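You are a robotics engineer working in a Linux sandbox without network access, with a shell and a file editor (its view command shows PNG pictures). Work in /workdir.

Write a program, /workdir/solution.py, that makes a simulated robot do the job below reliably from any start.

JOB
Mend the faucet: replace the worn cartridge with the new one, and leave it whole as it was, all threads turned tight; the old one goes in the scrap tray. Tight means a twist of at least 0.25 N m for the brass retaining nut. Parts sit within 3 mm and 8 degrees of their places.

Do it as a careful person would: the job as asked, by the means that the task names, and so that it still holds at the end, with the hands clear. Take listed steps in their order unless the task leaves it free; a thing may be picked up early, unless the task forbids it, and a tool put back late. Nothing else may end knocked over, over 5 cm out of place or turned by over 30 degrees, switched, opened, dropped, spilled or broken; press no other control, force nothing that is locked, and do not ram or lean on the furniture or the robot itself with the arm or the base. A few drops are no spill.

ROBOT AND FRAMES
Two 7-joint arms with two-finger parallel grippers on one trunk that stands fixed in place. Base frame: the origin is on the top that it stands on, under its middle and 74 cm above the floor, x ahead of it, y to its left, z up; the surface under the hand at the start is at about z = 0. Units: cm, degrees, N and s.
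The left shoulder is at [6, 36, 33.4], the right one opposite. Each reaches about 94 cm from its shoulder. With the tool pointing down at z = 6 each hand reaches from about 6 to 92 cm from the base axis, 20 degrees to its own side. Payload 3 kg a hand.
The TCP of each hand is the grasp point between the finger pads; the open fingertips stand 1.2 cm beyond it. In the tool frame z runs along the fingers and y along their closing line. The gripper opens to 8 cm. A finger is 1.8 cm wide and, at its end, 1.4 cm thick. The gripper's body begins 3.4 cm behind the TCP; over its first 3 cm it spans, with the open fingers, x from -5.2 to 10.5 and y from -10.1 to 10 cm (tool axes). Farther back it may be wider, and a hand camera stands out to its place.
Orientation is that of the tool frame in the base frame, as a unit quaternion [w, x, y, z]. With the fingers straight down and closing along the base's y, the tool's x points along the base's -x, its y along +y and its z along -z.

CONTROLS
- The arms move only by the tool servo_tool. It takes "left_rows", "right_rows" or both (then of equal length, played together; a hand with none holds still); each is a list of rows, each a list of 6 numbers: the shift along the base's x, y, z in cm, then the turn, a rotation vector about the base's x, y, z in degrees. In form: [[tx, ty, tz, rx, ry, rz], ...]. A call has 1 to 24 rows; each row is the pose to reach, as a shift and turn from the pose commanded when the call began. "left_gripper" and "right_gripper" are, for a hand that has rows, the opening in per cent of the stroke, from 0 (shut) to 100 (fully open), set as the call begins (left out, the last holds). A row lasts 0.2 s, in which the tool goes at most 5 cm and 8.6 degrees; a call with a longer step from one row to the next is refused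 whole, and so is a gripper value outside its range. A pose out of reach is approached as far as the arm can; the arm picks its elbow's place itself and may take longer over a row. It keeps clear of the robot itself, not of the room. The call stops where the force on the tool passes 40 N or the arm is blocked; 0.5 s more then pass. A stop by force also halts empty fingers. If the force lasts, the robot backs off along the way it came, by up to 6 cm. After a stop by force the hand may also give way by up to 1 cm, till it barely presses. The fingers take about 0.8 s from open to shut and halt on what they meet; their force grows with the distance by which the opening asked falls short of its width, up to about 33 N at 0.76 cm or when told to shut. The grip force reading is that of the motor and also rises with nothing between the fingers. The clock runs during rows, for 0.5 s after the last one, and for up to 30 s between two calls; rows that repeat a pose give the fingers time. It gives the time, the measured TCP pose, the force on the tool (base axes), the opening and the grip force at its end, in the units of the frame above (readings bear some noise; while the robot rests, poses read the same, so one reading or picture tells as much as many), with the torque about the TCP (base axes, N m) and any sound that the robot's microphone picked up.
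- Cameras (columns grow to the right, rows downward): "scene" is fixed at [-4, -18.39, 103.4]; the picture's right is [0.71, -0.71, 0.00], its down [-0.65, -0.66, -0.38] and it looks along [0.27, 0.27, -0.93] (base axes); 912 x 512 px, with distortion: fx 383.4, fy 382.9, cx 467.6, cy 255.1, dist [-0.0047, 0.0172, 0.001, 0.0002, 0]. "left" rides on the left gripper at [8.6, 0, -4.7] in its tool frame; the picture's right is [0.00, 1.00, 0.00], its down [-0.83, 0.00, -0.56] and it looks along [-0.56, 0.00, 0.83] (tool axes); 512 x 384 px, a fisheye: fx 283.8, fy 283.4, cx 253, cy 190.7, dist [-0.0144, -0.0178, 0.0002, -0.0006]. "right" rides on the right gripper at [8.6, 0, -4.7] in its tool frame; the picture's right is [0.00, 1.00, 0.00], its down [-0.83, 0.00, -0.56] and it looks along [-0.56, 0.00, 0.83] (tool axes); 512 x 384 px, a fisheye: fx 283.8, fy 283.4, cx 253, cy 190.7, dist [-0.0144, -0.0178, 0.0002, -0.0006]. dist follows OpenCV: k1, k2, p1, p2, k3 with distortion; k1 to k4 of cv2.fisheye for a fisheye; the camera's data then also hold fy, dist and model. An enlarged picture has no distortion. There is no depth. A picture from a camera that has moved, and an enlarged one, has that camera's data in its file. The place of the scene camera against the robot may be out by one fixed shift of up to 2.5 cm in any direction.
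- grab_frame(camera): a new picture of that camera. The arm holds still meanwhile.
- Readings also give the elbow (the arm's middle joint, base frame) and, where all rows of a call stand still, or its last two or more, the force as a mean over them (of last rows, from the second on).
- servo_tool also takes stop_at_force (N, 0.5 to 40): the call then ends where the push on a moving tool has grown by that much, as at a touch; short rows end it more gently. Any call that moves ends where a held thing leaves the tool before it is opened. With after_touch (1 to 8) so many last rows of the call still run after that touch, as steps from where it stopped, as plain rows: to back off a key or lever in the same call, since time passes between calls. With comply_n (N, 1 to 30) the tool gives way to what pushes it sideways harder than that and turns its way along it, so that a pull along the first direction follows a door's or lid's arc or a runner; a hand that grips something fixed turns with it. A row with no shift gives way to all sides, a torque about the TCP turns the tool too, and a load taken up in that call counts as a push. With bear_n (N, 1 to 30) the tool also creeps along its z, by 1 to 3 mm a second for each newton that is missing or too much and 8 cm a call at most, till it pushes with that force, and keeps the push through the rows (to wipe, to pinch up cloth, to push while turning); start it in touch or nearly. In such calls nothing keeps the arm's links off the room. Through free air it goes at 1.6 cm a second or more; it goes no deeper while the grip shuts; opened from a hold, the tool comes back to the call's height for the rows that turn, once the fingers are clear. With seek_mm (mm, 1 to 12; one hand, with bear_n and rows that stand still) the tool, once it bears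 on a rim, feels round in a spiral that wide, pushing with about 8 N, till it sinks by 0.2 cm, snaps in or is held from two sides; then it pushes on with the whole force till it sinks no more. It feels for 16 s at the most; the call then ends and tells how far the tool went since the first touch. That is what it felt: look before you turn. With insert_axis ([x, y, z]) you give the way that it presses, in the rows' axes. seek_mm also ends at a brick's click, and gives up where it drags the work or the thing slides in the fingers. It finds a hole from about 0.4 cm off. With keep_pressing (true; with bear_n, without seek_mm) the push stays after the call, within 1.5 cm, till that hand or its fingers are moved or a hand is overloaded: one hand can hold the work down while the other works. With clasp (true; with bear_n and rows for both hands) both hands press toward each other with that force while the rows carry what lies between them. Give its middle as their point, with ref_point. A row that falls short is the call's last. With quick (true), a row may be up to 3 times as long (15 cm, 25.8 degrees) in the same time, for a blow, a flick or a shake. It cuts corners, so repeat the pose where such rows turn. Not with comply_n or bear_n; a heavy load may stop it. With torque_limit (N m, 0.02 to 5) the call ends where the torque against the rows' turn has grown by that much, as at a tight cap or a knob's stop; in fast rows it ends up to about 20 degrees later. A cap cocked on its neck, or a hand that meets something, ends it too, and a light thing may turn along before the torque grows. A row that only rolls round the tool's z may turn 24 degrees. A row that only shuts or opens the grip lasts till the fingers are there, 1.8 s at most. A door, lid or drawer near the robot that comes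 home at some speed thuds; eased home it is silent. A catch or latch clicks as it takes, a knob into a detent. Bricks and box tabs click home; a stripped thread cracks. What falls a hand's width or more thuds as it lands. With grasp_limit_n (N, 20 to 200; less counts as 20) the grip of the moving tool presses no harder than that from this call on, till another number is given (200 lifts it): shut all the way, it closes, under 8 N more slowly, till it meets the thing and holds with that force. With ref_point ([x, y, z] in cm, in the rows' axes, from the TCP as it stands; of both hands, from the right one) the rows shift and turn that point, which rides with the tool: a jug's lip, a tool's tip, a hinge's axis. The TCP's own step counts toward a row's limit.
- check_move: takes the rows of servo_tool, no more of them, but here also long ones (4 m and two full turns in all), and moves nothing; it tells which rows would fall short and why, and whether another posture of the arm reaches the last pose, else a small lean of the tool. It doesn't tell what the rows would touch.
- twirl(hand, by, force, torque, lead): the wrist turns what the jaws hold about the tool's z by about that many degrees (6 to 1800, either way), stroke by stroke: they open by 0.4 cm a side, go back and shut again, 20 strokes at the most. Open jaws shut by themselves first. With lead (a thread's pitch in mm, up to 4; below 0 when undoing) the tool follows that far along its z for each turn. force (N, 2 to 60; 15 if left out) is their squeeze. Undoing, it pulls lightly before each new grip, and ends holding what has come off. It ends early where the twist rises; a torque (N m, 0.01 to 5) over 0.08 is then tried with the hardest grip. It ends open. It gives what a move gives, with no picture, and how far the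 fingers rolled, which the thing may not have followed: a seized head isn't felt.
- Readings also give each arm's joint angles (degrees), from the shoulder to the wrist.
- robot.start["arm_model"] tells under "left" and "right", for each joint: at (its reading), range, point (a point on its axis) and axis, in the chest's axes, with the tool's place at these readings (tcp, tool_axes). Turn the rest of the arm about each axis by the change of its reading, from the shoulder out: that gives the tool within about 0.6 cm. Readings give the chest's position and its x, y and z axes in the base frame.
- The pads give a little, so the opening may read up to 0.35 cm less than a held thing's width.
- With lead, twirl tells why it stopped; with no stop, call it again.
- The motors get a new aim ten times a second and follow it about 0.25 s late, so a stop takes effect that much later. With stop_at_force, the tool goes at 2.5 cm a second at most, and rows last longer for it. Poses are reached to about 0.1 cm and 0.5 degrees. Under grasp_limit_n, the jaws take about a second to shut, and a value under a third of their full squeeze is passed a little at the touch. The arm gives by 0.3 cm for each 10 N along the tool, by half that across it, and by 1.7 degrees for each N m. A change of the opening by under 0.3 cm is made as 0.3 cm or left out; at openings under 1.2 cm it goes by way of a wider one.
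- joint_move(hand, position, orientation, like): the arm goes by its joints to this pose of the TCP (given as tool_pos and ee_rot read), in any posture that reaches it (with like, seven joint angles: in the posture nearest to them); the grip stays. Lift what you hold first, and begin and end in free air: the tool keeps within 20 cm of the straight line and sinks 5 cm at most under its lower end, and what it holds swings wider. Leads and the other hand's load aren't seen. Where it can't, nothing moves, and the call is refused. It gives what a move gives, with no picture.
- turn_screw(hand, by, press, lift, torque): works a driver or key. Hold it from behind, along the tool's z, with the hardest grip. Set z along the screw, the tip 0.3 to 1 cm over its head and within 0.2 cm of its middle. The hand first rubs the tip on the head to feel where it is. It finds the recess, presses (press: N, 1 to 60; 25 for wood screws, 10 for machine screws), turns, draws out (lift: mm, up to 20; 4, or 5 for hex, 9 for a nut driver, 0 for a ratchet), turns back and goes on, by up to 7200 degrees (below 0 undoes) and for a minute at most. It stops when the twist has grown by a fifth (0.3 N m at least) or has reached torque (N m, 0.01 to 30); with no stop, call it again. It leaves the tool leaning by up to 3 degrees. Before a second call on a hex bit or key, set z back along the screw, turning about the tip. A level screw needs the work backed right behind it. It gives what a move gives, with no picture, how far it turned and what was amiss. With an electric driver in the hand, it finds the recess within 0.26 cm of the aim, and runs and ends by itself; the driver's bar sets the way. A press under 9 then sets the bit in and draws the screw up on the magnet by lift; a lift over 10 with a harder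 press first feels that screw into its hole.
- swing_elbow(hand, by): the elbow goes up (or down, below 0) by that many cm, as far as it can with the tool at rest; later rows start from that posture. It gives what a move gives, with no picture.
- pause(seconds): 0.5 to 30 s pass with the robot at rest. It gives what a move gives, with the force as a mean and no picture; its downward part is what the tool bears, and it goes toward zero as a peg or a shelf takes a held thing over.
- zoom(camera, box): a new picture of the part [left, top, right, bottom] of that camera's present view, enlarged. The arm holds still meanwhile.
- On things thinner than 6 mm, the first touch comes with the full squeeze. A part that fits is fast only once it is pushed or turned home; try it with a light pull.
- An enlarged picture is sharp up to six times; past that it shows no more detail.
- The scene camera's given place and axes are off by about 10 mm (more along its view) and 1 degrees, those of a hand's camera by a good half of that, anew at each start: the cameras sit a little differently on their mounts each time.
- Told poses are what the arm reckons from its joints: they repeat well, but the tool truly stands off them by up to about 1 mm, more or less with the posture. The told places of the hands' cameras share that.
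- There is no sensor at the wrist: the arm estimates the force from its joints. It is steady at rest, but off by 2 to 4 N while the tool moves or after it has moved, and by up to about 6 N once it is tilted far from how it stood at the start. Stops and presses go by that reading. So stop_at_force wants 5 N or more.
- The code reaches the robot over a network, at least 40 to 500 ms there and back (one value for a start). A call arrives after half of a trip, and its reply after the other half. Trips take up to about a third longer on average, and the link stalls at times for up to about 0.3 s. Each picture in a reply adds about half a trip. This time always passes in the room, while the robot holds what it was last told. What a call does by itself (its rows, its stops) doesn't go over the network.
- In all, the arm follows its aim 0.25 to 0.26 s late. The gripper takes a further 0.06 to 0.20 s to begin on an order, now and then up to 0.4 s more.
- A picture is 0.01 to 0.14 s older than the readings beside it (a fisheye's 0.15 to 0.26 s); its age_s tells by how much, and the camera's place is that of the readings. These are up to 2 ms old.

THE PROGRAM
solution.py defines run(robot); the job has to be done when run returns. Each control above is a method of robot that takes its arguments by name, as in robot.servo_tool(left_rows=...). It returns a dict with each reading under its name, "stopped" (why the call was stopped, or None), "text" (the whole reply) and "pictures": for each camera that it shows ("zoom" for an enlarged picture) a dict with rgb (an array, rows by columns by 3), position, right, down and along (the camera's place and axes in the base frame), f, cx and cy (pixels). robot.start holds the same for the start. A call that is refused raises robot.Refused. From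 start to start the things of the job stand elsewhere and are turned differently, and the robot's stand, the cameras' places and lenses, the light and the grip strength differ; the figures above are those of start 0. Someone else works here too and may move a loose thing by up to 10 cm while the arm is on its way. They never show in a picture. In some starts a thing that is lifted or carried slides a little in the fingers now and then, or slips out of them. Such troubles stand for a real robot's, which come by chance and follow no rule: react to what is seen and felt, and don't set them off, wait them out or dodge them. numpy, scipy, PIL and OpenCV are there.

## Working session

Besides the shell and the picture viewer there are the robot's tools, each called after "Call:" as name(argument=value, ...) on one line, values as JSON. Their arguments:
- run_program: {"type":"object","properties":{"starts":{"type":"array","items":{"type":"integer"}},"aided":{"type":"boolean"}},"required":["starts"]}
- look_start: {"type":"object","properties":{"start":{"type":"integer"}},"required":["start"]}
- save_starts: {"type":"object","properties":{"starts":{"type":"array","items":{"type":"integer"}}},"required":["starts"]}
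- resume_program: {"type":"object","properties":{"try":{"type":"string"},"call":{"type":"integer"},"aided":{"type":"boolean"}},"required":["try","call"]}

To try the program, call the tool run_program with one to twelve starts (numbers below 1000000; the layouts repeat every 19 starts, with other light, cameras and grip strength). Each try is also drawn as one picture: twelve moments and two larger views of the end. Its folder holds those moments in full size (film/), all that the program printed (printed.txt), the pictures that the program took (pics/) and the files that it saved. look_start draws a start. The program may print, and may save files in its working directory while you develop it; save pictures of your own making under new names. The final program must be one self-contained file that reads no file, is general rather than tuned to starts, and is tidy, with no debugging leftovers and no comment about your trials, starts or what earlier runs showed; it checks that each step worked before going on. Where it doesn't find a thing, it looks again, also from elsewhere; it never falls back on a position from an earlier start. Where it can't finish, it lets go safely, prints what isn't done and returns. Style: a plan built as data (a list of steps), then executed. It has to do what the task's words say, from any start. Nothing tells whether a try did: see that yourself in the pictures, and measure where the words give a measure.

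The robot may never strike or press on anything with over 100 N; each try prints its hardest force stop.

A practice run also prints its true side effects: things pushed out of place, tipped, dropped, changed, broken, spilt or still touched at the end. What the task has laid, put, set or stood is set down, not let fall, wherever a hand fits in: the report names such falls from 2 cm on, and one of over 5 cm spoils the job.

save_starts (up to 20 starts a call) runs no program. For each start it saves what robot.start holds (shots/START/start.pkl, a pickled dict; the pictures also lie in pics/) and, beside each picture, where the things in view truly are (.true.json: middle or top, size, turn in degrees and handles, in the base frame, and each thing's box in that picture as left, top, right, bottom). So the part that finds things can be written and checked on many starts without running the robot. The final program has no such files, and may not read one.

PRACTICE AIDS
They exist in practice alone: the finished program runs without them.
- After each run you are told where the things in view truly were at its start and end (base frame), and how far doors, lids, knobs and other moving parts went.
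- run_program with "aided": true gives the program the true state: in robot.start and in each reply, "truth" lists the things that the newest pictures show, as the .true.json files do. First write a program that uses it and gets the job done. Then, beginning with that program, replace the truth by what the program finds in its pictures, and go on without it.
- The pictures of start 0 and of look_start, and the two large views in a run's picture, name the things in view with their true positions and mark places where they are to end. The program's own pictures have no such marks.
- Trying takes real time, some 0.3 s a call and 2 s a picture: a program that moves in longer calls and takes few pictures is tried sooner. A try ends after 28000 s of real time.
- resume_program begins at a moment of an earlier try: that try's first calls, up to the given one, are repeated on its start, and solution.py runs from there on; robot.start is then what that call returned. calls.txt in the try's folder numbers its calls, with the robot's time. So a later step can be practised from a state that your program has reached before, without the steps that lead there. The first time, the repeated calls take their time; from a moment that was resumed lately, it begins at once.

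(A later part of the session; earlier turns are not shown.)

```bash
cd /workdir; for r in runs/048_start*; do echo "== $r"; sed -n '/STEP 13/,/STEP 14/p' $r/log.txt | grep -E "twirl|nut:.*sup" | cut -c1-170 | tail -3;  sed -n '/STEP 11/,/STEP 12/p' $r/log.txt | grep -E "ring:.*sup" | tail -1; done; sed -n '/STEP 9/,/STEP 10/p' runs/048_start147/log.txt | cut -c1-260 | head -70
```

```text
== runs/048_start133
[364 1366s]    twirl left p=[22.49, 0.14, 12.34] F=[1.7, -2.1, -1.5] Tz=-0.11 w=6.86   ['fingers rolled: 720.0', 'strokes: 5']
[365 1470s]    twirl left p=[22.56, 0.03, 12.17] F=[-1.1, -2.0, -0.1] Tz=-0.11 w=6.82 the twist at the wrist rose to the torque asked for  ['fingers rolled: 390.0', 'stro
[376 1492s]   j114 nut: [22.61 -0.07  9.98] y10.9 l0.5 sup 0.98 
[320 1164s]   j092 ring: [22.66 -0.14 11.07] y-1.0 l0.5 sup 0.91 
== runs/048_start134
[397 1626s]    twirl left p=[17.52, 0.01, 12.32] F=[2.4, -0.5, 0.7] Tz=0.11 w=6.79   ['fingers rolled: 720.0', 'strokes: 5']
[398 1706s]    twirl left p=[17.53, -0.0, 12.14] F=[0.8, -1.0, 0.9] Tz=0.1 w=6.76 the twist at the wrist rose to the torque asked for  ['fingers rolled: 341.0', 'strokes:
[409 1728s]   j121 nut: [17.43 -0.14  9.97] y12.9 l1.6 sup 0.98 
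[352 1419s]   j099 ring: [17.65  0.04 11.09] y-0.9 l1.4 sup 0.91 
== runs/048_start135
[387 1550s]   j111 nut: [22.59 -4.93  9.95] y8.1 l0.6 sup 0.90 
[390 1578s]    twirl left p=[22.46, -5.0, 12.15] F=[-0.2, -0.1, 1.1] Tz=-0.01 w=6.62 the twist at the wrist rose to the torque asked for  ['stops so far: 1, the hardest a
[401 1598s]   j112 nut: [22.62 -4.93  9.94] y6.9 l0.5 sup 0.97 
[326 1245s]   j088 ring: [22.6  -5.   11.06] y-0.6 l0.0 sup 0.85 
== runs/048_start136
[366 1399s]    twirl left p=[22.56, -0.01, 12.4] F=[-2.7, -0.5, 0.7] Tz=-0.04 w=6.72   ['fingers rolled: 720.0', 'strokes: 5']
[367 1502s]    twirl left p=[22.47, 0.08, 12.34] F=[-1.7, 1.2, 1.0] Tz=0.12 w=6.72 the twist at the wrist rose to the torque asked for  ['fingers rolled: 390.0', 'strokes
[378 1527s]   j110 nut: [22.49 -0.02  9.98] y5.9 l0.3 sup 0.98 
[324 1198s]   j088 ring: [22.32 -0.12 11.12] y-0.7 l1.3 sup 0.92 
== runs/048_start138
[367 1491s]    twirl left p=[22.58, -0.07, 12.46] F=[-0.5, 0.5, 1.5] Tz=0.02 w=6.86   ['fingers rolled: 720.0', 'strokes: 5']
[368 1570s]    twirl left p=[22.51, -0.0, 12.34] F=[0.8, 0.9, 0.4] Tz=-0.07 w=6.83 the twist at the wrist rose to the torque asked for  ['fingers rolled: 349.0', 'strokes
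[379 1594s]   j110 nut: [22.55 -0.16  9.92] y129.6 l0.7 sup 0.98 
[327 1296s]   j088 ring: [22.41 -0.11 11.09] y-0.3 l0.0 sup 0.92 
== runs/048_start141
[389 1471s]    twirl right p=[22.42, 9.98, 12.29] F=[1.0, -1.7, 1.0] Tz=-0.21 w=6.62   ['fingers rolled: 720.0', 'strokes: 5']
[390 1555s]    twirl right p=[22.48, 9.99, 12.11] F=[1.0, -1.5, 0.2] Tz=0.07 w=6.54 the twist at the wrist rose to the torque asked for  ['fingers rolled: 362.0', 'stroke
[401 1577s]   j122 nut: [22.44 10.01  9.98] y-120.7 l0.4 sup 0.96 
[348 1263s]   j100 ring: [22.5  10.04 11.09] y-0.8 l0.0 sup 0.89 
== runs/048_start143
[410 1553s]    twirl left p=[22.49, 0.06, 12.28] F=[1.9, -0.2, -1.1] Tz=-0.1 w=6.86   ['fingers rolled: 720.0', 'strokes: 5']
[411 1648s]    twirl left p=[22.51, -0.0, 12.29] F=[1.2, -0.7, -0.3] Tz=0.02 w=6.82 the twist at the wrist rose to the torque asked for  ['fingers rolled: 393.0', 'stroke
[422 1668s]   j140 nut: [22.51  0.18 10.01] y14.1 l0.4 sup 0.95 
[364 1329s]   j113 ring: [22.57  0.2  11.06] y-0.4 l0.0 sup 0.96 
== runs/048_start145
[418 1550s]    twirl left p=[22.52, -9.97, 12.35] F=[-2.1, 2.4, -3.1] Tz=0.07 w=6.84   ['fingers rolled: 720.0', 'strokes: 5']
[419 1626s]    twirl left p=[22.52, -9.99, 12.1] F=[2.0, 0.9, -1.1] Tz=-0.01 w=6.81 the twist at the wrist rose to the torque asked for  ['fingers rolled: 356.0', 'stroke
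[430 1650s]   j134 nut: [ 22.6  -10.05   9.95] y16.6 l0.7 sup 0.92 
[355 1321s]   j104 ring: [ 22.59 -10.03  11.1 ] y-0.1 l0.4 sup 0.87 
== runs/048_start147
[659 2376s]    twirl right p=[17.41, 5.12, 12.26] F=[-1.4, -1.7, 1.6] Tz=0.0 w=6.62   ['fingers rolled: 720.0', 'strokes: 5']
[660 2472s]    twirl right p=[17.52, 5.05, 11.95] F=[-0.7, -0.6, 1.6] Tz=-0.06 w=6.51 the twist at the wrist rose to the torque asked for  ['fingers rolled: 341.0', 'stro
[671 2495s]   j197 nut: [17.47  4.93  9.98] y20.8 l0.4 sup 0.97 
[608 2158s]   j174 ring: [17.55  5.07 11.1 ] y-0.6 l1.1 sup 0.86 
== runs/048_start148
[390 1378s]    twirl right p=[22.43, 10.01, 12.32] F=[-1.3, -1.7, 0.4] Tz=0.24 w=6.61   ['fingers rolled: 720.0', 'strokes: 5']
[391 1490s]    twirl right p=[22.31, 9.82, 12.12] F=[-0.6, -0.7, 1.4] Tz=-0.11 w=6.53 the twist at the wrist rose to the torque asked for  ['fingers rolled: 377.0', 'stro
[402 1513s]   j116 nut: [22.51  9.99  9.92] y7.1 l0.4 sup 0.98 
[348 1175s]   j094 ring: [22.45 10.12 11.12] y-1.2 l1.3 sup 0.87 
== runs/048_start150
[391 1586s]    twirl left p=[22.5, -10.01, 12.29] F=[-1.0, -0.4, 1.6] Tz=-0.09 w=6.79   ['fingers rolled: 720.0', 'strokes: 5']
[392 1677s]    twirl left p=[22.43, -9.98, 12.19] F=[-0.5, -1.6, -1.1] Tz=-0.12 w=6.75 the twist at the wrist rose to the torque asked for  ['fingers rolled: 382.0', 'str
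[403 1705s]   j112 nut: [22.65 -9.97  9.95] y-173.3 l0.4 sup 0.97 
[347 1384s]   j090 ring: [ 22.57 -10.11  11.09] y-0.2 l0.0 sup 0.91 
== runs/048_start151
[389 1459s]   j119 nut: [22.61  4.95  9.97] y-171.3 l0.3 sup 0.92 
[392 1493s]    twirl right p=[22.52, 4.93, 12.16] F=[1.6, -0.3, 0.7] Tz=-0.12 w=6.73 the twist at the wrist rose to the torque asked for  ['stops so far: 1, the hardest a
[403 1513s]   j120 nut: [22.51  4.98  9.9 ] y7.5 l1.0 sup 0.96 
[328 1151s]   j096 ring: [22.48  4.98 11.02] y-1.1 l0.0 sup 0.86 
[223 910s] STEP 9 put the worn cartridge in the tray
[229 927s]   j044 tray: [17.46 25.19 -0.18] y-0.3 l0.3 sup 0.76 
[231 947s]  plan worn cartridge (2 calls): right w1.0 pick [17.49  4.93 14.6 ] y179 l0 -> [17.45 23.69  6.32] y134 l0
[238 958s]   j045 worn cartridge: [17.61  4.94  8.5 ] y0.2 l0.0 sup 0.89 
[241 965s]    servo_tool right p=[17.62, 4.93, 14.55] F=[-0.2, 0.0, 1.4] Tz=0.0 w=0.95   
[249 988s]   j046 worn cartridge: [20.12 20.87  4.45] y-45.6 l3.2 sup 0.92 
[249 988s]   j047 worn cartridge: [20.12 20.87  4.44] y-45.6 l3.1 sup 0.93 
[249 988s]   j048 worn cartridge: [20.04 20.95  4.37] y-45.3 l7.2 sup 0.67 
[249 989s]   j049 worn cartridge: [20.76 20.17  4.44] y-45.7 l12.2 sup 0.49 
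[250 996s]    servo_tool right p=[17.99, 23.19, 7.74] F=[-1.0, -1.7, 0.4] Tz=0.01 w=0.95   ['right hand out of reach, approached as far as the arm can: row 10 (row 10: the arm would meet the other arm; short by 0.4 cm and 0.0 degrees)']
[250 996s] !! put the worn cartridge in the tray: the right arm fell short: out of reach
[257 1020s]   j050 worn cartridge: [ 50.04 -22.57   3.92] y-179.6 l0.2 sup 0.92 
[257 1020s]   j051 worn cartridge: [ 50.04 -22.57   3.92] y-179.6 l0.8 sup 0.92 
[257 1020s]   j052 worn cartridge: [ 50.16 -22.58   3.86] y-179.9 l4.3 sup 0.65 
[257 1020s]   j053 worn cartridge: [ 50.01 -22.57   3.92] y-179.6 l2.2 sup 0.72 
[259 1034s]    servo_tool right p=[49.91, -22.4, 6.12] F=[-0.4, 0.5, 2.7] Tz=0.03 w=0.95 stopped in row 11 (right hand): the force on the tool changed by as much as was asked; the commanded pose now   
[263 1044s]   j054 worn cartridge: [ 49.83 -22.47  -0.  ] y-179.3 l0.0 sup 0.78 
[269 1061s]   j055 tray: [17.49 24.97 -0.19] y0.1 l0.3 sup 0.80 
[271 1083s]  plan worn cartridge (2 calls): right w1.0 pick [ 49.83 -22.47   6.1 ] y91 l0 -> [17.49 23.47  6.31] y136 l0
[278 1099s]   j056 worn cartridge: [ 49.82 -22.46  -0.  ] y-179.1 l0.0 sup 0.80 
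[281 1106s]    servo_tool right p=[49.83, -22.41, 6.1] F=[-1.9, -0.5, 3.7] Tz=0.1 w=0.95   
[289 1132s]   j057 worn cartridge: [20.34 20.54  4.34] y-135.5 l2.6 sup 0.92 
[289 1133s]   j058 worn cartridge: [20.33 20.55  4.33] y-135.5 l2.4 sup 0.92 
[289 1133s]   j059 worn cartridge: [20.29 20.59  4.3 ] y-135.7 l5.6 sup 0.67 
[289 1133s]   j060 worn cartridge: [20.52 20.33  4.29] y-134.5 l2.8 sup 0.74 
[290 1140s]    servo_tool right p=[17.91, 23.17, 7.64] F=[0.2, -1.3, 2.0] Tz=-0.02 w=0.95   ['right hand out of reach, approached as far as the arm can: row 11 (row 11: the arm would meet the other arm; short by 0.7 cm and 0.0 degrees)']
[290 1140s] !! put the worn cartridge in the tray: the right arm fell short: out of reach
[297 1164s]   j061 worn cartridge: [ 47.55 -32.6    3.96] y87.8 l0.0 sup 0.90 
[297 1164s]   j062 worn cartridge: [ 47.55 -32.6    3.96] y87.8 l0.0 sup 0.90 
[297 1165s]   j063 worn cartridge: [ 47.67 -32.6    3.88] y89.6 l4.3 sup 0.65 
[297 1165s]   j064 worn cartridge: [ 47.52 -32.6    3.84] y86.5 l5.8 sup 0.65 
[299 1174s]    servo_tool right p=[47.45, -32.38, 6.14] F=[-0.8, 0.0, 1.7] Tz=0.04 w=0.95 stopped in row 9 (right hand): the force on the tool changed by as much as was asked; the commanded pose now l  
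[303 1181s]   j065 worn cartridge: [ 47.24 -32.49   0.  ] y90.2 l0.0 sup 0.77 
[309 1194s]   j066 tray: [17.49 24.96 -0.21] y0.2 l0.4 sup 0.82 
[311 1211s]  plan worn cartridge (2 calls): right w1.0 pick [ 47.24 -32.49   6.1 ] y90 l0 -> [17.49 24.96  6.29] y135 l0
[318 1227s]   j067 worn cartridge: [ 47.27 -32.43  -0.  ] y90.9 l0.0 sup 0.82 
[321 1233s]    servo_tool right p=[47.25, -32.39, 6.14] F=[-1.3, 0.2, 2.5] Tz=0.01 w=0.95   
[329 1263s]   j068 worn cartridge: [20.83 21.53  5.07] y134.1 l3.3 sup 0.91 
[329 1263s]   j069 worn cartridge: [20.82 21.53  5.06] y134.1 l3.3 sup 0.91 
[329 1263s]   j070 worn cartridge: [20.82 21.53  5.05] y134.1 l3.2 sup 0.91 
[329 1263s]   j071 worn cartridge: [20.82 21.53  5.05] y134.1 l3.2 sup 0.91 
[330 1272s]    servo_tool right p=[18.3, 24.15, 8.24] F=[-0.8, -0.8, 0.4] Tz=-0.02 w=0.95   ['right hand out of reach, approached as far as the arm can: row 11 (row 11: the arm would meet the other arm; short by 0.3 cm and 0.0 degrees)']
[330 1272s] !! put the worn cartridge in the tray: the right arm fell short: out of reach
[337 1301s]   j072 worn cartridge: [ 39.99 -40.11   3.95] y0.4 l1.1 sup 0.89 
[337 1301s]   j073 worn cartridge: [ 39.99 -40.11   3.94] y0.4 l1.1 sup 0.89 
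[337 1301s]   j074 worn cartridge: [ 40.   -40.11   3.93] y0.4 l1.2 sup 0.90 
[337 1301s]   j075 worn cartridge: [ 40.21 -40.11   3.74] y1.0 l6.2 sup 0.61 
[339 1312s]    servo_tool right p=[40.11, -39.93, 6.19] F=[-1.5, -0.6, 1.7] Tz=-0.03 w=0.95 stopped in row 10 (right hand): the force on the tool changed by as much as was asked; the commanded pose now   
[343 1319s]   j076 worn cartridge: [ 39.84 -39.95   0.  ] y-0.8 l0.0 sup 0.81 
[349 1333s]   j077 tray: [17.49 25.08 -0.25] y-0.1 l0.4 sup 0.60 
[351 1351s]  plan worn cartridge (2 calls): right w1.0 pick [ 39.84 -39.95   6.1 ] y89 l0 -> [17.48 23.57  6.24] y134 l0
[358 1369s]   j078 worn cartridge: [ 39.84 -39.94   0.  ] y1.0 l0.0 sup 0.83 
[361 1376s]    servo_tool right p=[39.86, -39.91, 6.07] F=[-0.9, -0.7, 2.1] Tz=0.09 w=0.95   
[369 1401s]   j079 worn cartridge: [20.25 20.63  4.31] y47.1 l2.8 sup 0.93 
[369 1402s]   j080 worn cartridge: [20.25 20.63  4.31] y47.1 l2.6 sup 0.93 
[369 1402s]   j081 worn cartridge: [20.17 20.71  4.24] y44.7 l6.5 sup 0.74 
[369 1402s]   j082 worn cartridge: [20.43 20.4   4.25] y45.1 l2.7 sup 0.74 
[370 1408s]    servo_tool right p=[17.9, 23.2, 7.62] F=[-0.1, -0.9, 1.0] Tz=0.1 w=0.95   ['right hand out of reach, approached as far as the arm can: row 11 (row 11: the arm would meet the other arm; short by 0.3 cm and 0.0 degrees)']
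[370 1408s] !! put the worn cartridge in the tray: the right arm fell short: out of reach
[377 1432s]   j083 worn cartridge: [ 50.08 -40.02   3.96] y-86.3 l0.0 sup 0.94 
[377 1433s]   j084 worn cartridge: [ 50.08 -40.02   3.96] y-86.3 l0.5 sup 0.94 
[377 1433s]   j085 worn cartridge: [ 50.21 -40.02   3.88] y-88.3 l4.9 sup 0.64 
[377 1433s]   j086 worn cartridge: [ 50.05 -40.03   3.87] y-85.2 l4.5 sup 0.65 
[379 1445s]    servo_tool right p=[50.08, -39.98, 6.14] F=[-1.2, 0.1, 2.5] Tz=-0.06 w=0.95 stopped in row 11 (right hand): the force on the tool changed by as much as was asked; the commanded pose now   
[383 1452s]   j087 worn cartridge: [ 49.86 -40.     0.  ] y-89.2 l0.0 sup 0.74 
[389 1467s]   j088 tray: [17.5  25.02 -0.26] y0.0 l0.4 sup 0.74 
[391 1482s]  plan worn cartridge (2 calls): right w1.0 pick [ 49.86 -40.     6.1 ] y91 l0 -> [17.5  23.52  6.23] y136 l0
[398 1499s]   j089 worn cartridge: [ 49.84 -39.99  -0.  ] y-90.5 l0.0 sup 0.79 
[401 1505s]    servo_tool right p=[49.81, -39.97, 6.07] F=[-0.5, -0.5, 2.0] Tz=0.16 w=0.95   
[409 1534s]   j090 worn cartridge: [20.37 20.67  4.29] y-44.2 l2.7 sup 0.94 
```

```bash
cd /workdir; python3 - <<'E'
import cv2,glob,numpy as np
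ims=[]
for r in sorted(glob.glob('runs/048_start*')):
    im=cv2.imread(r+'/film.png')[620:980,0:640].copy(); cv2.putText(im,r[-3:],(10,30),0,1,(0,255,255),2); ims.append(im)
cv2.imwrite('v/a.png',np.vstack([np.hstack(ims[i:i+3]) for i in range(0,12,3)]))
E
```

```text
(no output)
```

View /workdir/v/a.png

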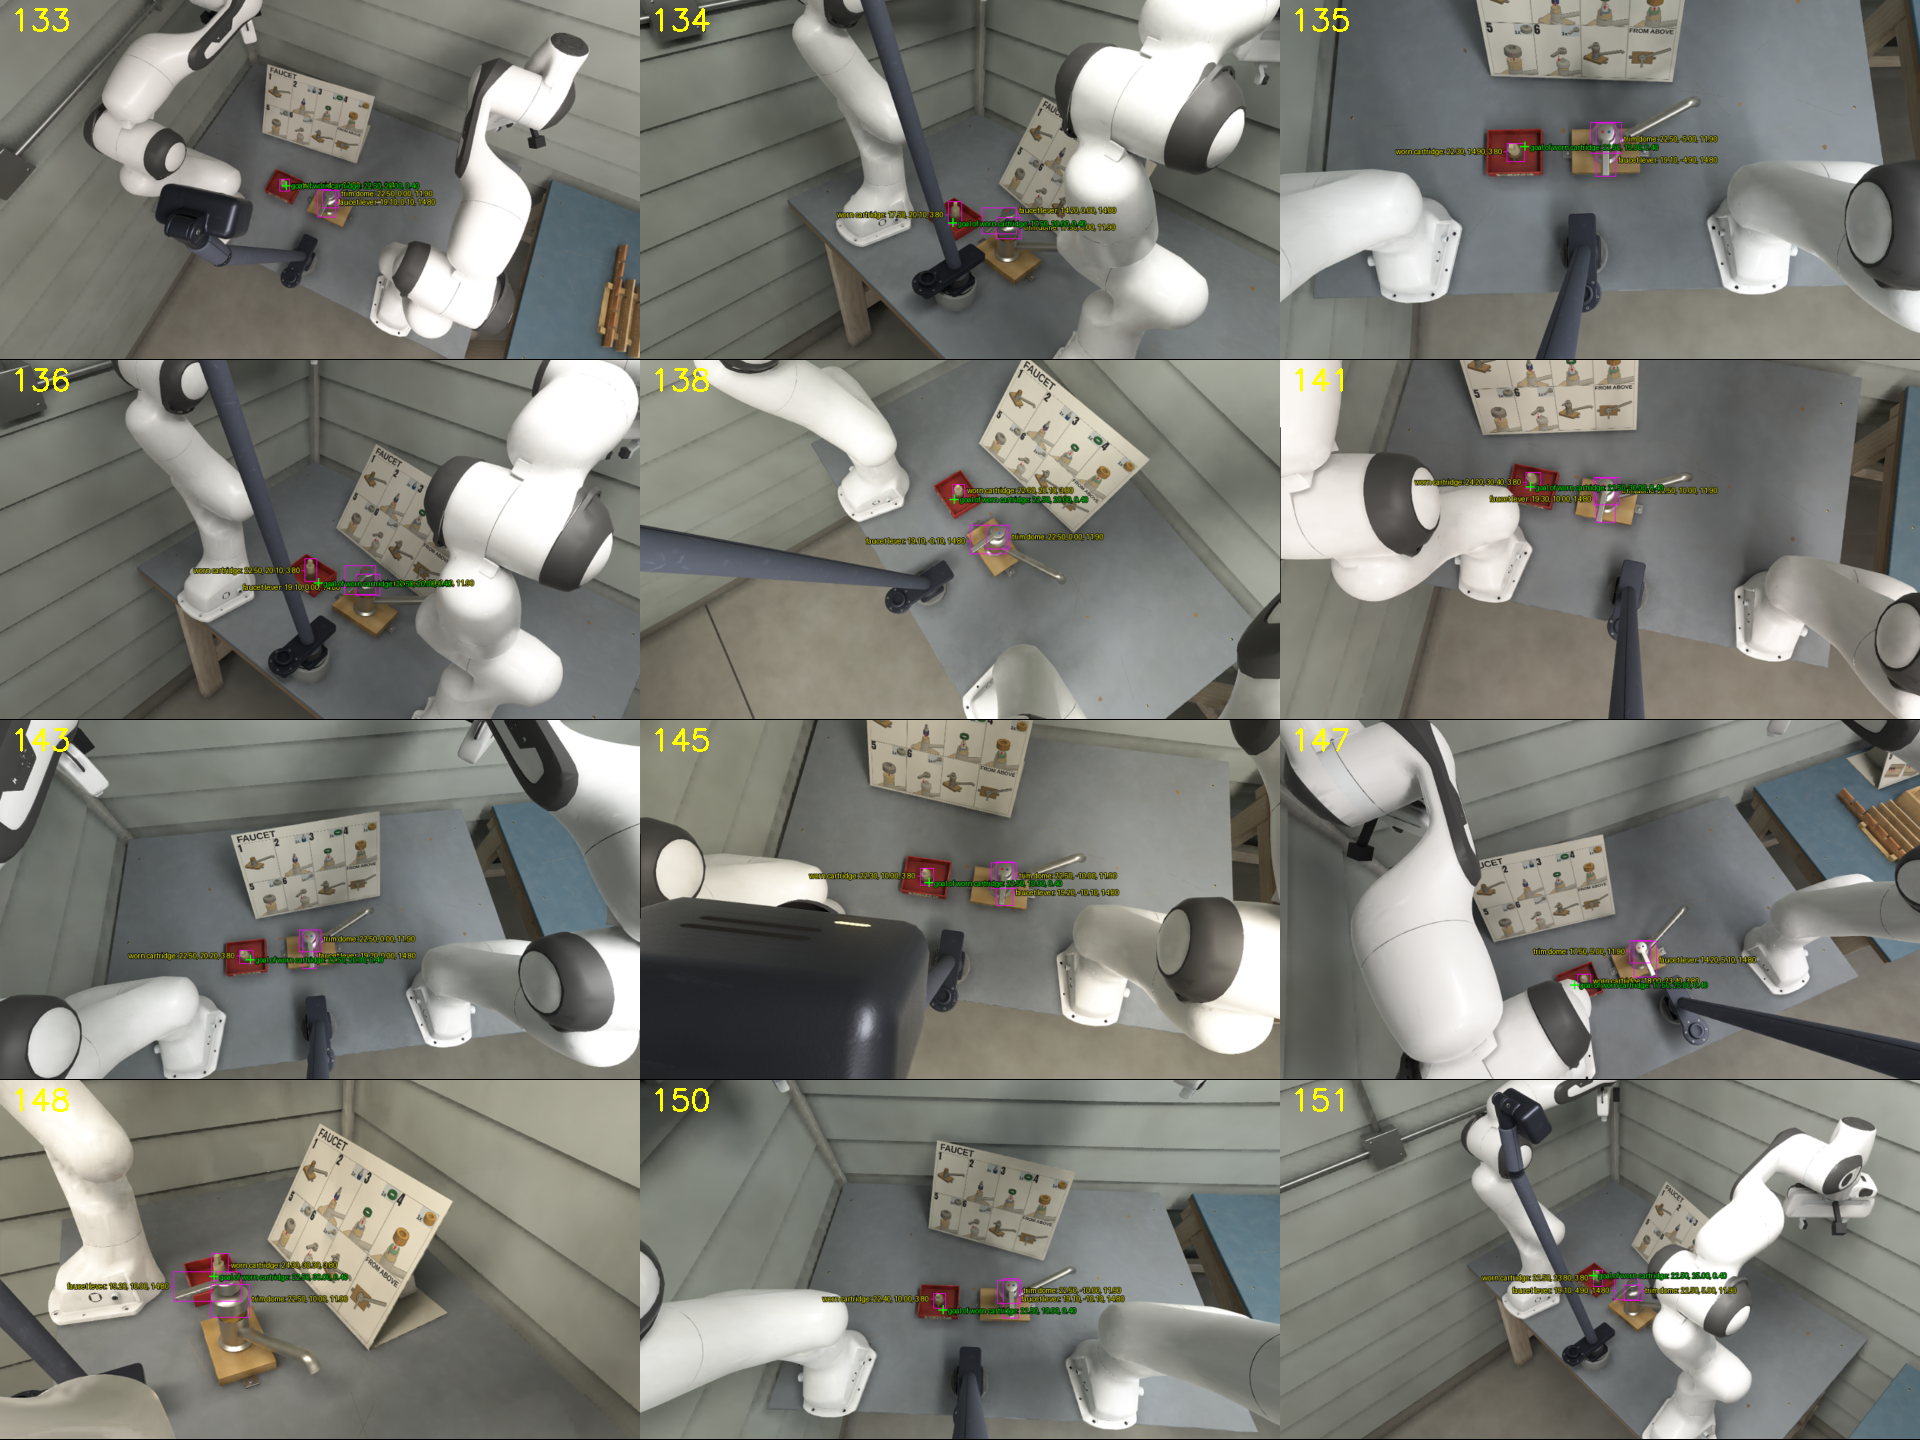

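```bash
cd /workdir; sed -n '/STEP 9/,/STEP 10/p' runs/048_start147/log.txt | grep -v " j[0-9]" | cut -c1-270 | tail -24; grep -n "" runs/048_start147/trace.txt | sed -n '/ 24[2-9] t\|:24[2-9] t\|:250 t/p' | cut -c1-200; for r in runs/04[458]_start*; do n=${r##*start}; l=$((n%19)); if [ $l = 13 -o $l = 14 -o $l = 16 -o $l = 18 ]; then echo "== $r L$l"; sed -n '/STEP 9/,/STEP 10/p' $r/log.txt | grep -E "plan|check|!!|reach" | head -8| cut -c1-230; fi; done; grep -l "fell short" runs/04[458]_start*/printed.txt
```

```text
[361 1376s]    servo_tool right p=[39.86, -39.91, 6.07] F=[-0.9, -0.7, 2.1] Tz=0.09 w=0.95   
[370 1408s]    servo_tool right p=[17.9, 23.2, 7.62] F=[-0.1, -0.9, 1.0] Tz=0.1 w=0.95   ['right hand out of reach, approached as far as the arm can: row 11 (row 11: the arm would meet the other arm; short by 0.3 cm and 0.0 degrees)']
[370 1408s] !! put the worn cartridge in the tray: the right arm fell short: out of reach
[379 1445s]    servo_tool right p=[50.08, -39.98, 6.14] F=[-1.2, 0.1, 2.5] Tz=-0.06 w=0.95 stopped in row 11 (right hand): the force on the tool changed by as much as was asked; the commanded pose now   
[391 1482s]  plan worn cartridge (2 calls): right w1.0 pick [ 49.86 -40.     6.1 ] y91 l0 -> [17.5  23.52  6.23] y136 l0
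[401 1505s]    servo_tool right p=[49.81, -39.97, 6.07] F=[-0.5, -0.5, 2.0] Tz=0.16 w=0.95   
[410 1543s]    servo_tool right p=[17.85, 23.18, 7.54] F=[-0.4, -0.3, 0.5] Tz=-0.11 w=0.95   ['right hand out of reach, approached as far as the arm can: row 11 (row 11: the arm would meet the other arm; short by 0.7 cm and 0.0 degrees)']
[410 1543s] !! put the worn cartridge in the tray: the right arm fell short: out of reach
[419 1576s]    servo_tool right p=[50.07, -22.43, 6.14] F=[0.0, 0.4, 2.9] Tz=0.07 w=0.95 stopped in row 11 (right hand): the force on the tool changed by as much as was asked; the commanded pose now   
[431 1614s]  plan worn cartridge (2 calls): right w1.0 pick [ 49.85 -22.48   6.1 ] y1 l0 -> [17.52 24.96  6.23] y136 l0
[441 1634s]    servo_tool right p=[49.8, -22.5, 6.08] F=[-1.6, 0.2, 1.8] Tz=0.03 w=0.95   
[450 1667s]    servo_tool right p=[18.17, 24.34, 7.74] F=[-0.7, -0.4, 0.6] Tz=0.11 w=0.95   ['right hand out of reach, approached as far as the arm can: row 10 (row 10: the arm would meet the other arm; short by 0.7 cm and 0.0 degrees)']
[450 1667s] !! put the worn cartridge in the tray: the right arm fell short: out of reach
[459 1701s]    servo_tool right p=[35.07, -2.44, 6.18] F=[-0.2, 0.9, 2.2] Tz=-0.02 w=0.95 stopped in row 11 (right hand): the force on the tool changed by as much as was asked; the commanded pose now   
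[471 1741s]  plan worn cartridge (2 calls): right w1.0 pick [34.9  -2.46  6.1 ] y90 l0 -> [17.5  24.98  6.22] y135 l0
[481 1759s]    servo_tool right p=[34.88, -2.48, 6.04] F=[0.2, -0.5, 2.8] Tz=0.12 w=0.95   
[490 1789s]    servo_tool right p=[18.32, 24.23, 8.02] F=[0.8, 0.2, 0.8] Tz=0.06 w=0.95   ['right hand out of reach, approached as far as the arm can: row 12 (row 12: the arm would meet the other arm; short by 0.6 cm and 0.0 degrees)']
[490 1789s] !! put the worn cartridge in the tray: the right arm fell short: out of reach
[499 1825s]    servo_tool right p=[39.92, -39.93, 6.1] F=[0.1, -1.5, 1.9] Tz=0.04 w=0.95 stopped in row 10 (right hand): the force on the tool changed by as much as was asked; the commanded pose now   
[511 1869s]  plan worn cartridge (2 calls): right w1.0 pick [ 39.76 -39.98   6.11] y0 l0 -> [17.5  23.53  6.19] y135 l0
[521 1891s]    servo_tool right p=[39.68, -39.94, 6.08] F=[-0.7, -0.7, 2.3] Tz=0.0 w=0.95   
[530 1929s]    servo_tool right p=[17.73, 23.25, 7.3] F=[-0.1, -0.2, 1.9] Tz=0.1 w=0.95   ['right hand out of reach, approached as far as the arm can: row 11 (row 11: the arm would meet the other arm; short by 0.4 cm and 0.0 degrees)']
[531 1935s]    servo_tool right p=[17.65, 23.36, 6.51] F=[0.1, 0.0, 1.3] Tz=0.2 w=0.95 stopped in row 11 (right hand): the force on the tool changed by as much as was asked; the commanded pose now   
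[540 1953s] STEP 10 put in the new cartridge
114:242 t441 servo right [17.61  4.93 15.35] y-180 l0 w0.95 J[71.2, -1.5, 3.0, 151.6, -0.5, 29.9, -105.6] E[8.0, -28.9, 65.19] F[-1.4, -0.4, -0.4] T[0.19, -0.14, -0.08]
115:243 t443 servo right [17.64  5.   18.58] y-180 l0 w0.95 J[71.0, -6.3, 3.3, 150.7, 0.1, 35.5, -106.0] E[7.09, -31.4, 65.71] F[-1.1, -0.5, -0.7] T[0.11, -0.18, -0.13]
116:245 t444 joint right [17.6   4.95 21.52] y-180 l0 w0.95 J[70.9, -10.3, 3.4, 149.6, 0.5, 40.6, -106.3] E[6.3, -33.51, 66.01] F[-0.9, -0.6, -1.1] T[0.08, -0.07, -0.02]
117:246 t446 joint right [20.39 20.66 21.58] y134 l0 w0.95 J[75.1, 14.1, 0.6, 118.2, -0.1, 47.7, -58.6] E[10.0, -20.8, 61.99] F[-0.6, -1.4, 0.3] T[0.15, -0.03, -0.04]
118:247 t447 joint right [20.37 20.66 10.59] y134 l0 w0.95 J[77.5, 25.7, -1.7, 120.0, 1.5, 34.3, -59.7] E[10.79, -15.39, 58.29] F[-0.6, -0.1, 1.7] T[0.15, 0.04, -0.1]
119:250 t451 servo right [17.99 23.19  7.74] y134 l3 w0.95 J[81.3, 32.0, -2.5, 114.0, -1.5, 35.2, -53.8] E[9.9, -12.59, 55.8] F[-1.0, -1.7, 0.4] T[0.31, 0.05, 0.01]
== runs/044_start75 L18
[226 939s]  plan worn cartridge (2 calls): right w1.0 pick [22.5  5.  14.6] y179 l0 -> [24.09 25.05  6.34] y89 l0
== runs/044_start89 L13
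[232 979s]     check: right hand would fall short: row 9 (row 9: the arm would meet the robot's body; short by 0.4 cm and 0.0 degrees; no clear posture reaches the last pose from here; it does
[234 986s]  plan worn cartridge (4 calls): right w2.3 pick [17.55  5.04 12.5 ] y149 l0 -> [17.59 23.81  4.21] y149 l0
== runs/044_start92 L16
[227 970s]  plan worn cartridge (2 calls): right w2.3 pick [17.49  4.98 12.5 ] y119 l0 -> [17.52 25.05  4.27] y119 l0
== runs/045_start109 L14
[231 942s]  plan worn cartridge (2 calls): right w2.3 pick [17.63  5.07 12.5 ] y119 l0 -> [17.65 25.13  4.24] y119 l0
== runs/045_start111 L16
[226 990s]  plan worn cartridge (2 calls): right w2.3 pick [17.39  5.06 12.5 ] y119 l0 -> [17.41 25.14  4.26] y119 l0
[245 1030s]    servo_tool right p=[17.76, 24.63, 5.47] F=[-1.0, -0.6, 0.1] Tz=0.07 w=2.28   ['right hand out of reach, approached as far as the arm can: row 7 (row 7: the arm would meet the other arm; short by 0.6 cm and 1.0 degre
[245 1030s] !! put the worn cartridge in the tray: the right arm fell short: out of reach
[265 1113s]  plan worn cartridge (2 calls): right w1.0 pick [ 39.65 -39.98   6.1 ] y60 l0 -> [17.41 23.66  6.35] y150 l0
== runs/045_start130 L16
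[226 897s]  plan worn cartridge (2 calls): right w2.3 pick [17.5   5.09 12.5 ] y119 l0 -> [17.54 25.12  4.27] y119 l0
== runs/048_start147 L14
[231 947s]  plan worn cartridge (2 calls): right w1.0 pick [17.49  4.93 14.6 ] y179 l0 -> [17.45 23.69  6.32] y134 l0
[250 996s]    servo_tool right p=[17.99, 23.19, 7.74] F=[-1.0, -1.7, 0.4] Tz=0.01 w=0.95   ['right hand out of reach, approached as far as the arm can: row 10 (row 10: the arm would meet the other arm; short by 0.4 cm and 0.0 degr
[250 996s] !! put the worn cartridge in the tray: the right arm fell short: out of reach
[271 1083s]  plan worn cartridge (2 calls): right w1.0 pick [ 49.83 -22.47   6.1 ] y91 l0 -> [17.49 23.47  6.31] y136 l0
[290 1140s]    servo_tool right p=[17.91, 23.17, 7.64] F=[0.2, -1.3, 2.0] Tz=-0.02 w=0.95   ['right hand out of reach, approached as far as the arm can: row 11 (row 11: the arm would meet the other arm; short by 0.7 cm and 0.0 deg
[290 1140s] !! put the worn cartridge in the tray: the right arm fell short: out of reach
[311 1211s]  plan worn cartridge (2 calls): right w1.0 pick [ 47.24 -32.49   6.1 ] y90 l0 -> [17.49 24.96  6.29] y135 l0
[330 1272s]    servo_tool right p=[18.3, 24.15, 8.24] F=[-0.8, -0.8, 0.4] Tz=-0.02 w=0.95   ['right hand out of reach, approached as far as the arm can: row 11 (row 11: the arm would meet the other arm; short by 0.3 cm and 0.0 deg
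== runs/048_start151 L18
[227 867s]  plan worn cartridge (2 calls): right w1.0 pick [22.56  4.94 14.7 ] y179 l7 -> [22.6  23.7   6.38] y179 l7
runs/045_start111/printed.txt
runs/048_start147/printed.txt
```

```bash
cd /workdir; sed -n '/STEP 6/,/STEP 7/p;/STEP 11/,/STEP 13/p' runs/048_start145/log.txt | cut -c1-200; for s in 135 151; do sed -n '/STEP 13/,/STEP 14/p' runs/048_start$s/log.txt | cut -c1-330; done; grep -h "40 N" runs/048_start134/log.txt | cut -c1-300 | head -3
```

```text
[137 435s] STEP 6 take off the dome
[139 439s]  plan dome (2 calls): left w6.0 pick [ 22.52 -10.02  12.2 ] y165 l0 -> [40.   0.   1.8] y165 l0
[146 454s]   j023 dome: [ 22.69 -10.07  10.39] y-0.1 l0.0 sup 0.76 
[149 463s]    servo_tool left p=[22.64, -10.02, 12.22] F=[1.0, 1.4, -1.0] Tz=0.05 w=5.88   
[150 468s]    servo_tool left p=[22.62, -10.06, 13.02] F=[0.4, 0.5, -1.9] Tz=-0.09 w=5.88  pop 
[157 488s]   j024 dome: [40.04 -0.01  3.87] y0.0 l1.9 sup 0.75 
[157 488s]   j025 dome: [40.03 -0.01  3.87] y-0.0 l2.0 sup 0.73 
[157 488s]   j026 dome: [40.24 -0.08  3.94] y1.5 l28.3 sup 0.45 
[157 488s]   j027 dome: [40.04 -0.02  3.87] y0.0 l2.2 sup 0.75 
[157 488s]   j028 dome: [40.   -0.01  3.92] y-0.1 l0.3 sup 0.64 
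[158 493s]    servo_tool left p=[40.05, 0.06, 4.66] F=[-0.6, 0.9, -0.1] Tz=-0.04 w=5.88 stopped in row 5 (left hand): the force on the tool changed by as much as was asked; the commanded pose now li  
[160 500s]   j029 dome: [40.    0.05  2.7 ] y-0.3 l1.1 sup 0.73 
[160 500s]   j030 dome: [40.    0.05  2.71] y-0.3 l1.2 sup 0.73 
[160 500s]   j031 dome: [40.21 -0.02  2.77] y0.7 l27.4 sup 0.48 
[160 500s]   j032 dome: [40.02  0.04  2.73] y-0.3 l1.7 sup 0.71 
[160 500s]   j033 dome: [40.02  0.05  2.71] y-0.2 l1.5 sup 0.68 
[160 500s] !! take off the dome: the dome doesn't come to stand where it should
[165 524s]   j034 dome: [40.12 -0.07  3.96] y-164.7 l1.0 sup 0.75 
[165 524s]   j035 dome: [40.12 -0.07  3.96] y-164.8 l1.4 sup 0.74 
[165 524s]   j036 dome: [40.16 -0.08  4.13] y-164.7 l5.1 sup 0.50 
[165 524s]   j037 dome: [40.08 -0.07  3.98] y-164.8 l1.5 sup 0.69 
[165 525s]   j038 dome: [40.11 -0.07  3.96] y-165.2 l0.6 sup 0.71 
[167 535s]    servo_tool left p=[39.85, 0.09, 1.88] F=[1.3, 0.9, 0.7] Tz=0.1 w=5.85 stopped in row 11 (left hand): the force on the tool changed by as much as was asked; the commanded pose now l  
[171 543s]   j039 dome: [40.03  0.04  0.  ] y-165.1 l0.0 sup 0.82 
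[171 543s] STEP 7 unscrew the nut
[295 1163s] STEP 11 put on the ring
[297 1169s]  plan ring (2 calls): left w3.6 pick [39.97 25.06  1.43] y-75 l0 -> [ 22.52 -10.02  12.52] y-75 l0
[303 1180s]   j079 ring: None sup 0.00 
[303 1180s] !! put on the ring: the ring isn't where it was
[309 1191s]   j080 ring: [35.71 29.92 -0.32] y-1.1 l18.1 sup 0.98 
[309 1191s]   j081 ring: [36.81 30.74  1.62] y-38.6 l95.7 sup 0.52 
[320 1215s]   j082 ring: [36.07 30.17 -0.05] y-0.1 l2.8 sup 0.88 
[320 1216s]   j083 ring: [35.68 29.67  1.63] y-33.4 l87.1 sup 0.44 
[320 1216s]   j084 ring: [36.04 30.13 -0.01] y-0.0 l0.0 sup 0.74 
[325 1229s]  plan ring (5 calls): left w3.6 pick [36.04 30.13  1.42] y-135 l0 -> [ 22.52 -10.02  12.52] y-135 l0
[331 1241s]   j085 ring: [36.15 30.19  0.01] y-0.1 l0.0 sup 0.91 
[334 1249s]    servo_tool left p=[36.11, 30.18, 1.36] F=[1.2, 0.1, -1.7] Tz=-0.08 w=3.63   
[342 1276s]   j086 ring: [ 22.63 -10.06  16.18] y-0.1 l0.2 sup 0.84 
[342 1277s]   j087 ring: [ 22.63 -10.06  16.18] y-0.0 l0.3 sup 0.84 
[342 1277s]   j088 ring: [ 21.97 -10.67  14.92] y-1.6 l14.1 sup 0.51 
[342 1277s]   j089 ring: [ 22.62 -10.07  16.17] y-0.4 l0.2 sup 0.85 
[342 1277s]   j090 ring: [ 22.63 -10.06  16.18] y-0.1 l0.1 sup 0.84 
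[342 1277s]   j091 new cartridge: [22.57 -9.97  8.13] y1.8 l3.0 sup 0.62 
[345 1285s]   j092 ring: [ 22.54 -10.    15.83] y-0.1 l0.2 sup 0.85 
[345 1286s]   j093 ring: [ 22.54 -10.    15.83] y-0.1 l0.3 sup 0.85 
[345 1286s]   j094 ring: [ 21.87 -10.61  14.56] y-1.9 l14.0 sup 0.50 
[345 1286s]   j095 ring: [ 22.53 -10.    15.82] y-0.1 l0.3 sup 0.85 
[345 1286s]   j096 ring: [22.54 -9.99 15.83] y-0.2 l0.2 sup 0.84 
[345 1286s]   j097 new cartridge: [22.58 -9.99  8.13] y1.8 l3.0 sup 0.63 
[348 1295s]   j098 ring: [22.57 -9.96 14.09] y-0.2 l0.3 sup 0.87 
[348 1295s]   j099 ring: [22.57 -9.96 14.09] y-0.2 l0.4 sup 0.87 
[348 1295s]   j100 ring: [ 22.47 -10.02  13.83] y-0.3 l4.8 sup 0.67 
[348 1295s]   j101 ring: [22.5  -9.99 14.55] y-3.8 l26.7 sup 0.43 
[348 1295s]   j102 ring: [22.57 -9.96 14.09] y-0.2 l0.4 sup 0.87 
[348 1295s]   j103 new cartridge: [ 22.51 -10.01   8.13] y1.2 l3.0 sup 0.54 
[351 1313s]    servo_tool left p=[22.5, -9.97, 12.48] F=[1.4, 0.7, 1.1] Tz=0.12 w=3.63 stopped in row 3 (left hand): the force on the tool changed by as much as was asked; the commanded pose now li  
[355 1321s]   j104 ring: [ 22.59 -10.03  11.1 ] y-0.1 l0.4 sup 0.87 
[355 1321s] STEP 12 put on the nut
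[357 1325s]  plan nut (2 calls): left w5.15 pick [42.15 15.6   2.2 ] y-67 l0 -> [ 22.52 -10.02  12.2 ] y-105 l0
[362 1334s]   j105 nut: [42.09 15.63  0.01] y38.5 l0.0 sup 0.95 
[364 1338s]    servo_tool left p=[42.01, 15.66, 4.28] F=[0.0, 1.0, -2.1] Tz=-0.02 w=6.72 stopped in row 6 (left hand): the force on the tool changed by as much as was asked; the commanded pose now li 
[364 1338s] !! put on the nut: the hand met something on its way to the nut
[370 1350s]   j106 nut: [42.01 15.59  0.1 ] y3.8 l3.1 sup 0.94 
[370 1350s]   j107 nut: [42.06 15.52  2.56] y-3.4 l160.4 sup 0.56 
[370 1351s]   j108 nut: None sup 0.00 
[378 1366s]   j109 nut: [42.09 15.58 -0.01] y8.5 l0.6 sup 0.98 
[378 1366s]   j110 nut: [42.07 15.6   2.49] y7.8 l178.9 sup 0.47 
[378 1367s]   j111 nut: [42.29 15.41  2.45] y-133.2 l87.5 sup 0.38 
[378 1367s]   j112 nut: [42.08 15.6   0.  ] y8.5 l0.0 sup 0.97 
[380 1372s]  plan nut (2 calls): left w5.15 pick [42.08 15.6   2.2 ] y-36 l0 -> [ 22.52 -10.02  12.2 ] y-45 l0
[385 1379s]   j113 nut: [42.06 15.61  0.  ] y8.5 l0.0 sup 0.95 
[388 1386s]    servo_tool left p=[41.96, 15.65, 2.21] F=[0.9, 1.1, 0.2] Tz=0.22 w=5.34   
[396 1412s]   j114 nut: [ 22.61 -10.09  13.96] y-0.5 l0.5 sup 0.93 
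[396 1413s]   j115 nut: [ 22.61 -10.09  13.96] y-0.5 l0.9 sup 0.93 
[396 1413s]   j116 nut: [ 22.61 -10.09  13.96] y-0.5 l0.8 sup 0.92 
[396 1413s]   j117 nut: [ 22.62 -10.12  13.59] y-1.4 l7.4 sup 0.44 
[396 1413s]   j118 nut: [ 22.61 -10.08  13.96] y-0.5 l0.3 sup 0.87 
[396 1413s]   j119 barrel: [ 22.62 -10.06   0.  ] y0.0 l0.0 sup 0.80 
[399 1421s]   j120 nut: [ 22.58 -10.08  13.76] y0.2 l0.6 sup 0.92 
[399 1421s]   j121 nut: [ 22.58 -10.08  13.76] y0.2 l0.5 sup 0.92 
[399 1421s]   j122 nut: [ 22.58 -10.08  13.76] y0.2 l0.4 sup 0.92 
[399 1422s]   j123 nut: [ 22.59 -10.1   13.4 ] y0.5 l7.9 sup 0.44 
[399 1422s]   j124 nut: [ 22.59 -10.08  13.76] y0.2 l0.7 sup 0.88 
[399 1422s]   j125 barrel: [ 22.61 -10.05   0.  ] y0.0 l0.1 sup 0.79 
[402 1432s]   j126 nut: [ 22.62 -10.01  12.11] y-0.3 l0.8 sup 0.90 
[402 1432s]   j127 nut: [ 22.62 -10.01  12.11] y-0.3 l0.7 sup 0.90 
[402 1433s]   j128 nut: [ 22.62 -10.01  12.11] y-0.3 l0.7 sup 0.90 
[402 1433s]   j129 nut: [ 22.62 -10.01  12.11] y-0.3 l0.7 sup 0.90 
[402 1433s]   j130 nut: [ 22.63 -10.01  12.11] y-0.2 l0.9 sup 0.86 
[402 1433s]   j131 barrel: [ 22.6  -10.07   0.  ] y0.0 l0.1 sup 0.77 
[404 1443s]    servo_tool left p=[22.52, -9.99, 12.67] F=[0.1, -1.7, -0.2] Tz=0.06 w=5.34 stopped in row 11 (left hand): the force on the tool changed by as much as was asked; the commanded pose now l
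[408 1450s]   j132 nut: [22.57 -9.99 10.45] y0.2 l0.9 sup 0.93 
[408 1450s] STEP 13 tighten the nut
[358 1333s] STEP 13 tighten the nut
[360 1335s]  plan nut (2 calls): left w5.15 pick [22.66 -4.92 12.6 ] y-43 l0 -> [22.65 -4.93 12.61] y-43 l0
[365 1345s]   j109 nut: [22.61 -4.9  10.41] y2.4 l0.0 sup 0.89 
[368 1442s]    twirl left p=[22.62, -5.07, 12.31] F=[-1.0, 0.2, 0.4] Tz=0.0 w=6.78   ['fingers rolled: 720.0', 'strokes: 5']
[369 1519s]    twirl left p=[22.52, -5.04, 12.1] F=[-0.8, 0.6, 0.3] Tz=0.07 w=5.73 the force on the tool passed its limit at 40 N (the readings are from after the stop); the commanded pose is n  ['stops so far: 1, the hardest at 40 N', 'fingers rolled: 366.0', 'strokes: 4']
[380 1539s]   j110 nut: [22.63 -4.91  9.95] y8.8 l0.6 sup 0.97 
[380 1539s] !! tighten the nut: the nut didn't come tight: the force on the tool passed its limit at 40 N (the readings are from after the stop); the commanded pose is now the measured one
[382 1542s]  plan nut (2 calls): left w5.15 pick [22.65 -4.9  12.15] y-6 l1 -> [22.65 -4.9  12.15] y-6 l1
[387 1550s]   j111 nut: [22.59 -4.93  9.95] y8.1 l0.6 sup 0.90 
[390 1578s]    twirl left p=[22.46, -5.0, 12.15] F=[-0.2, -0.1, 1.1] Tz=-0.01 w=6.62 the twist at the wrist rose to the torque asked for  ['stops so far: 1, the hardest at 40 N', 'fingers rolled: 0.0', 'strokes: 2']
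[401 1598s]   j112 nut: [22.62 -4.93  9.94] y6.9 l0.5 sup 0.97 
[401 1598s] STEP 14 snap on the dome
[360 1234s] STEP 13 tighten the nut
[362 1236s]  plan nut (2 calls): right w5.15 pick [22.57  4.96 12.6 ] y-161 l0 -> [22.57  4.96 12.6 ] y-161 l1
[367 1247s]   j117 nut: [22.58  4.96 10.4 ] y63.4 l1.1 sup 0.95 
[370 1343s]    twirl right p=[22.55, 4.94, 12.31] F=[1.2, 1.4, -0.7] Tz=0.04 w=6.78   ['fingers rolled: 720.0', 'strokes: 5']
[371 1425s]    twirl right p=[22.49, 4.94, 12.08] F=[0.8, -0.4, -0.1] Tz=-0.09 w=6.76 the force on the tool passed its limit at 40 N (the readings are from after the stop); the commanded pose is n  ['stops so far: 1, the hardest at 40 N', 'fingers rolled: 361.0', 'strokes: 4']
[382 1449s]   j118 nut: [22.59  4.97  9.97] y-172.0 l0.3 sup 0.98 
[382 1449s] !! tighten the nut: the nut didn't come tight: the force on the tool passed its limit at 40 N (the readings are from after the stop); the commanded pose is now the measured one
[384 1452s]  plan nut (2 calls): right w5.15 pick [22.58  4.96 12.17] y173 l0 -> [22.58  4.96 12.17] y173 l0
[389 1459s]   j119 nut: [22.61  4.95  9.97] y-171.3 l0.3 sup 0.92 
[392 1493s]    twirl right p=[22.52, 4.93, 12.16] F=[1.6, -0.3, 0.7] Tz=-0.12 w=6.73 the twist at the wrist rose to the torque asked for  ['stops so far: 1, the hardest at 40 N', 'fingers rolled: 1.0', 'strokes: 2']
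[403 1513s]   j120 nut: [22.51  4.98  9.9 ] y7.5 l1.0 sup 0.96 
[403 1513s] STEP 14 snap on the dome
[438 1821s]    servo_tool left p=[17.49, -0.03, 11.99] F=[0.6, 0.6, 3.2] Tz=0.21 w=5.83 stopped in row 3 (left hand): the force on the tool passed its limit at 40 N (the readings are from after the  snap ['stops so far: 1, the hardest at 40 N']
[454 1859s]    servo_tool left p=[30.04, -34.95, 1.39] F=[0.9, -0.6, 2.4] Tz=0.24 w=3.75   ['stops so far: 1, the hardest at 40 N']
[470 1920s]    servo_tool left p=[17.53, 0.04, 16.43] F=[1.1, -0.5, 2.1] Tz=0.17 w=3.78 stopped in row 9 (left hand): the force on the tool changed by as much as was asked; the commanded pose now li  ['stops so far: 1, the hardest at 40 N']
```

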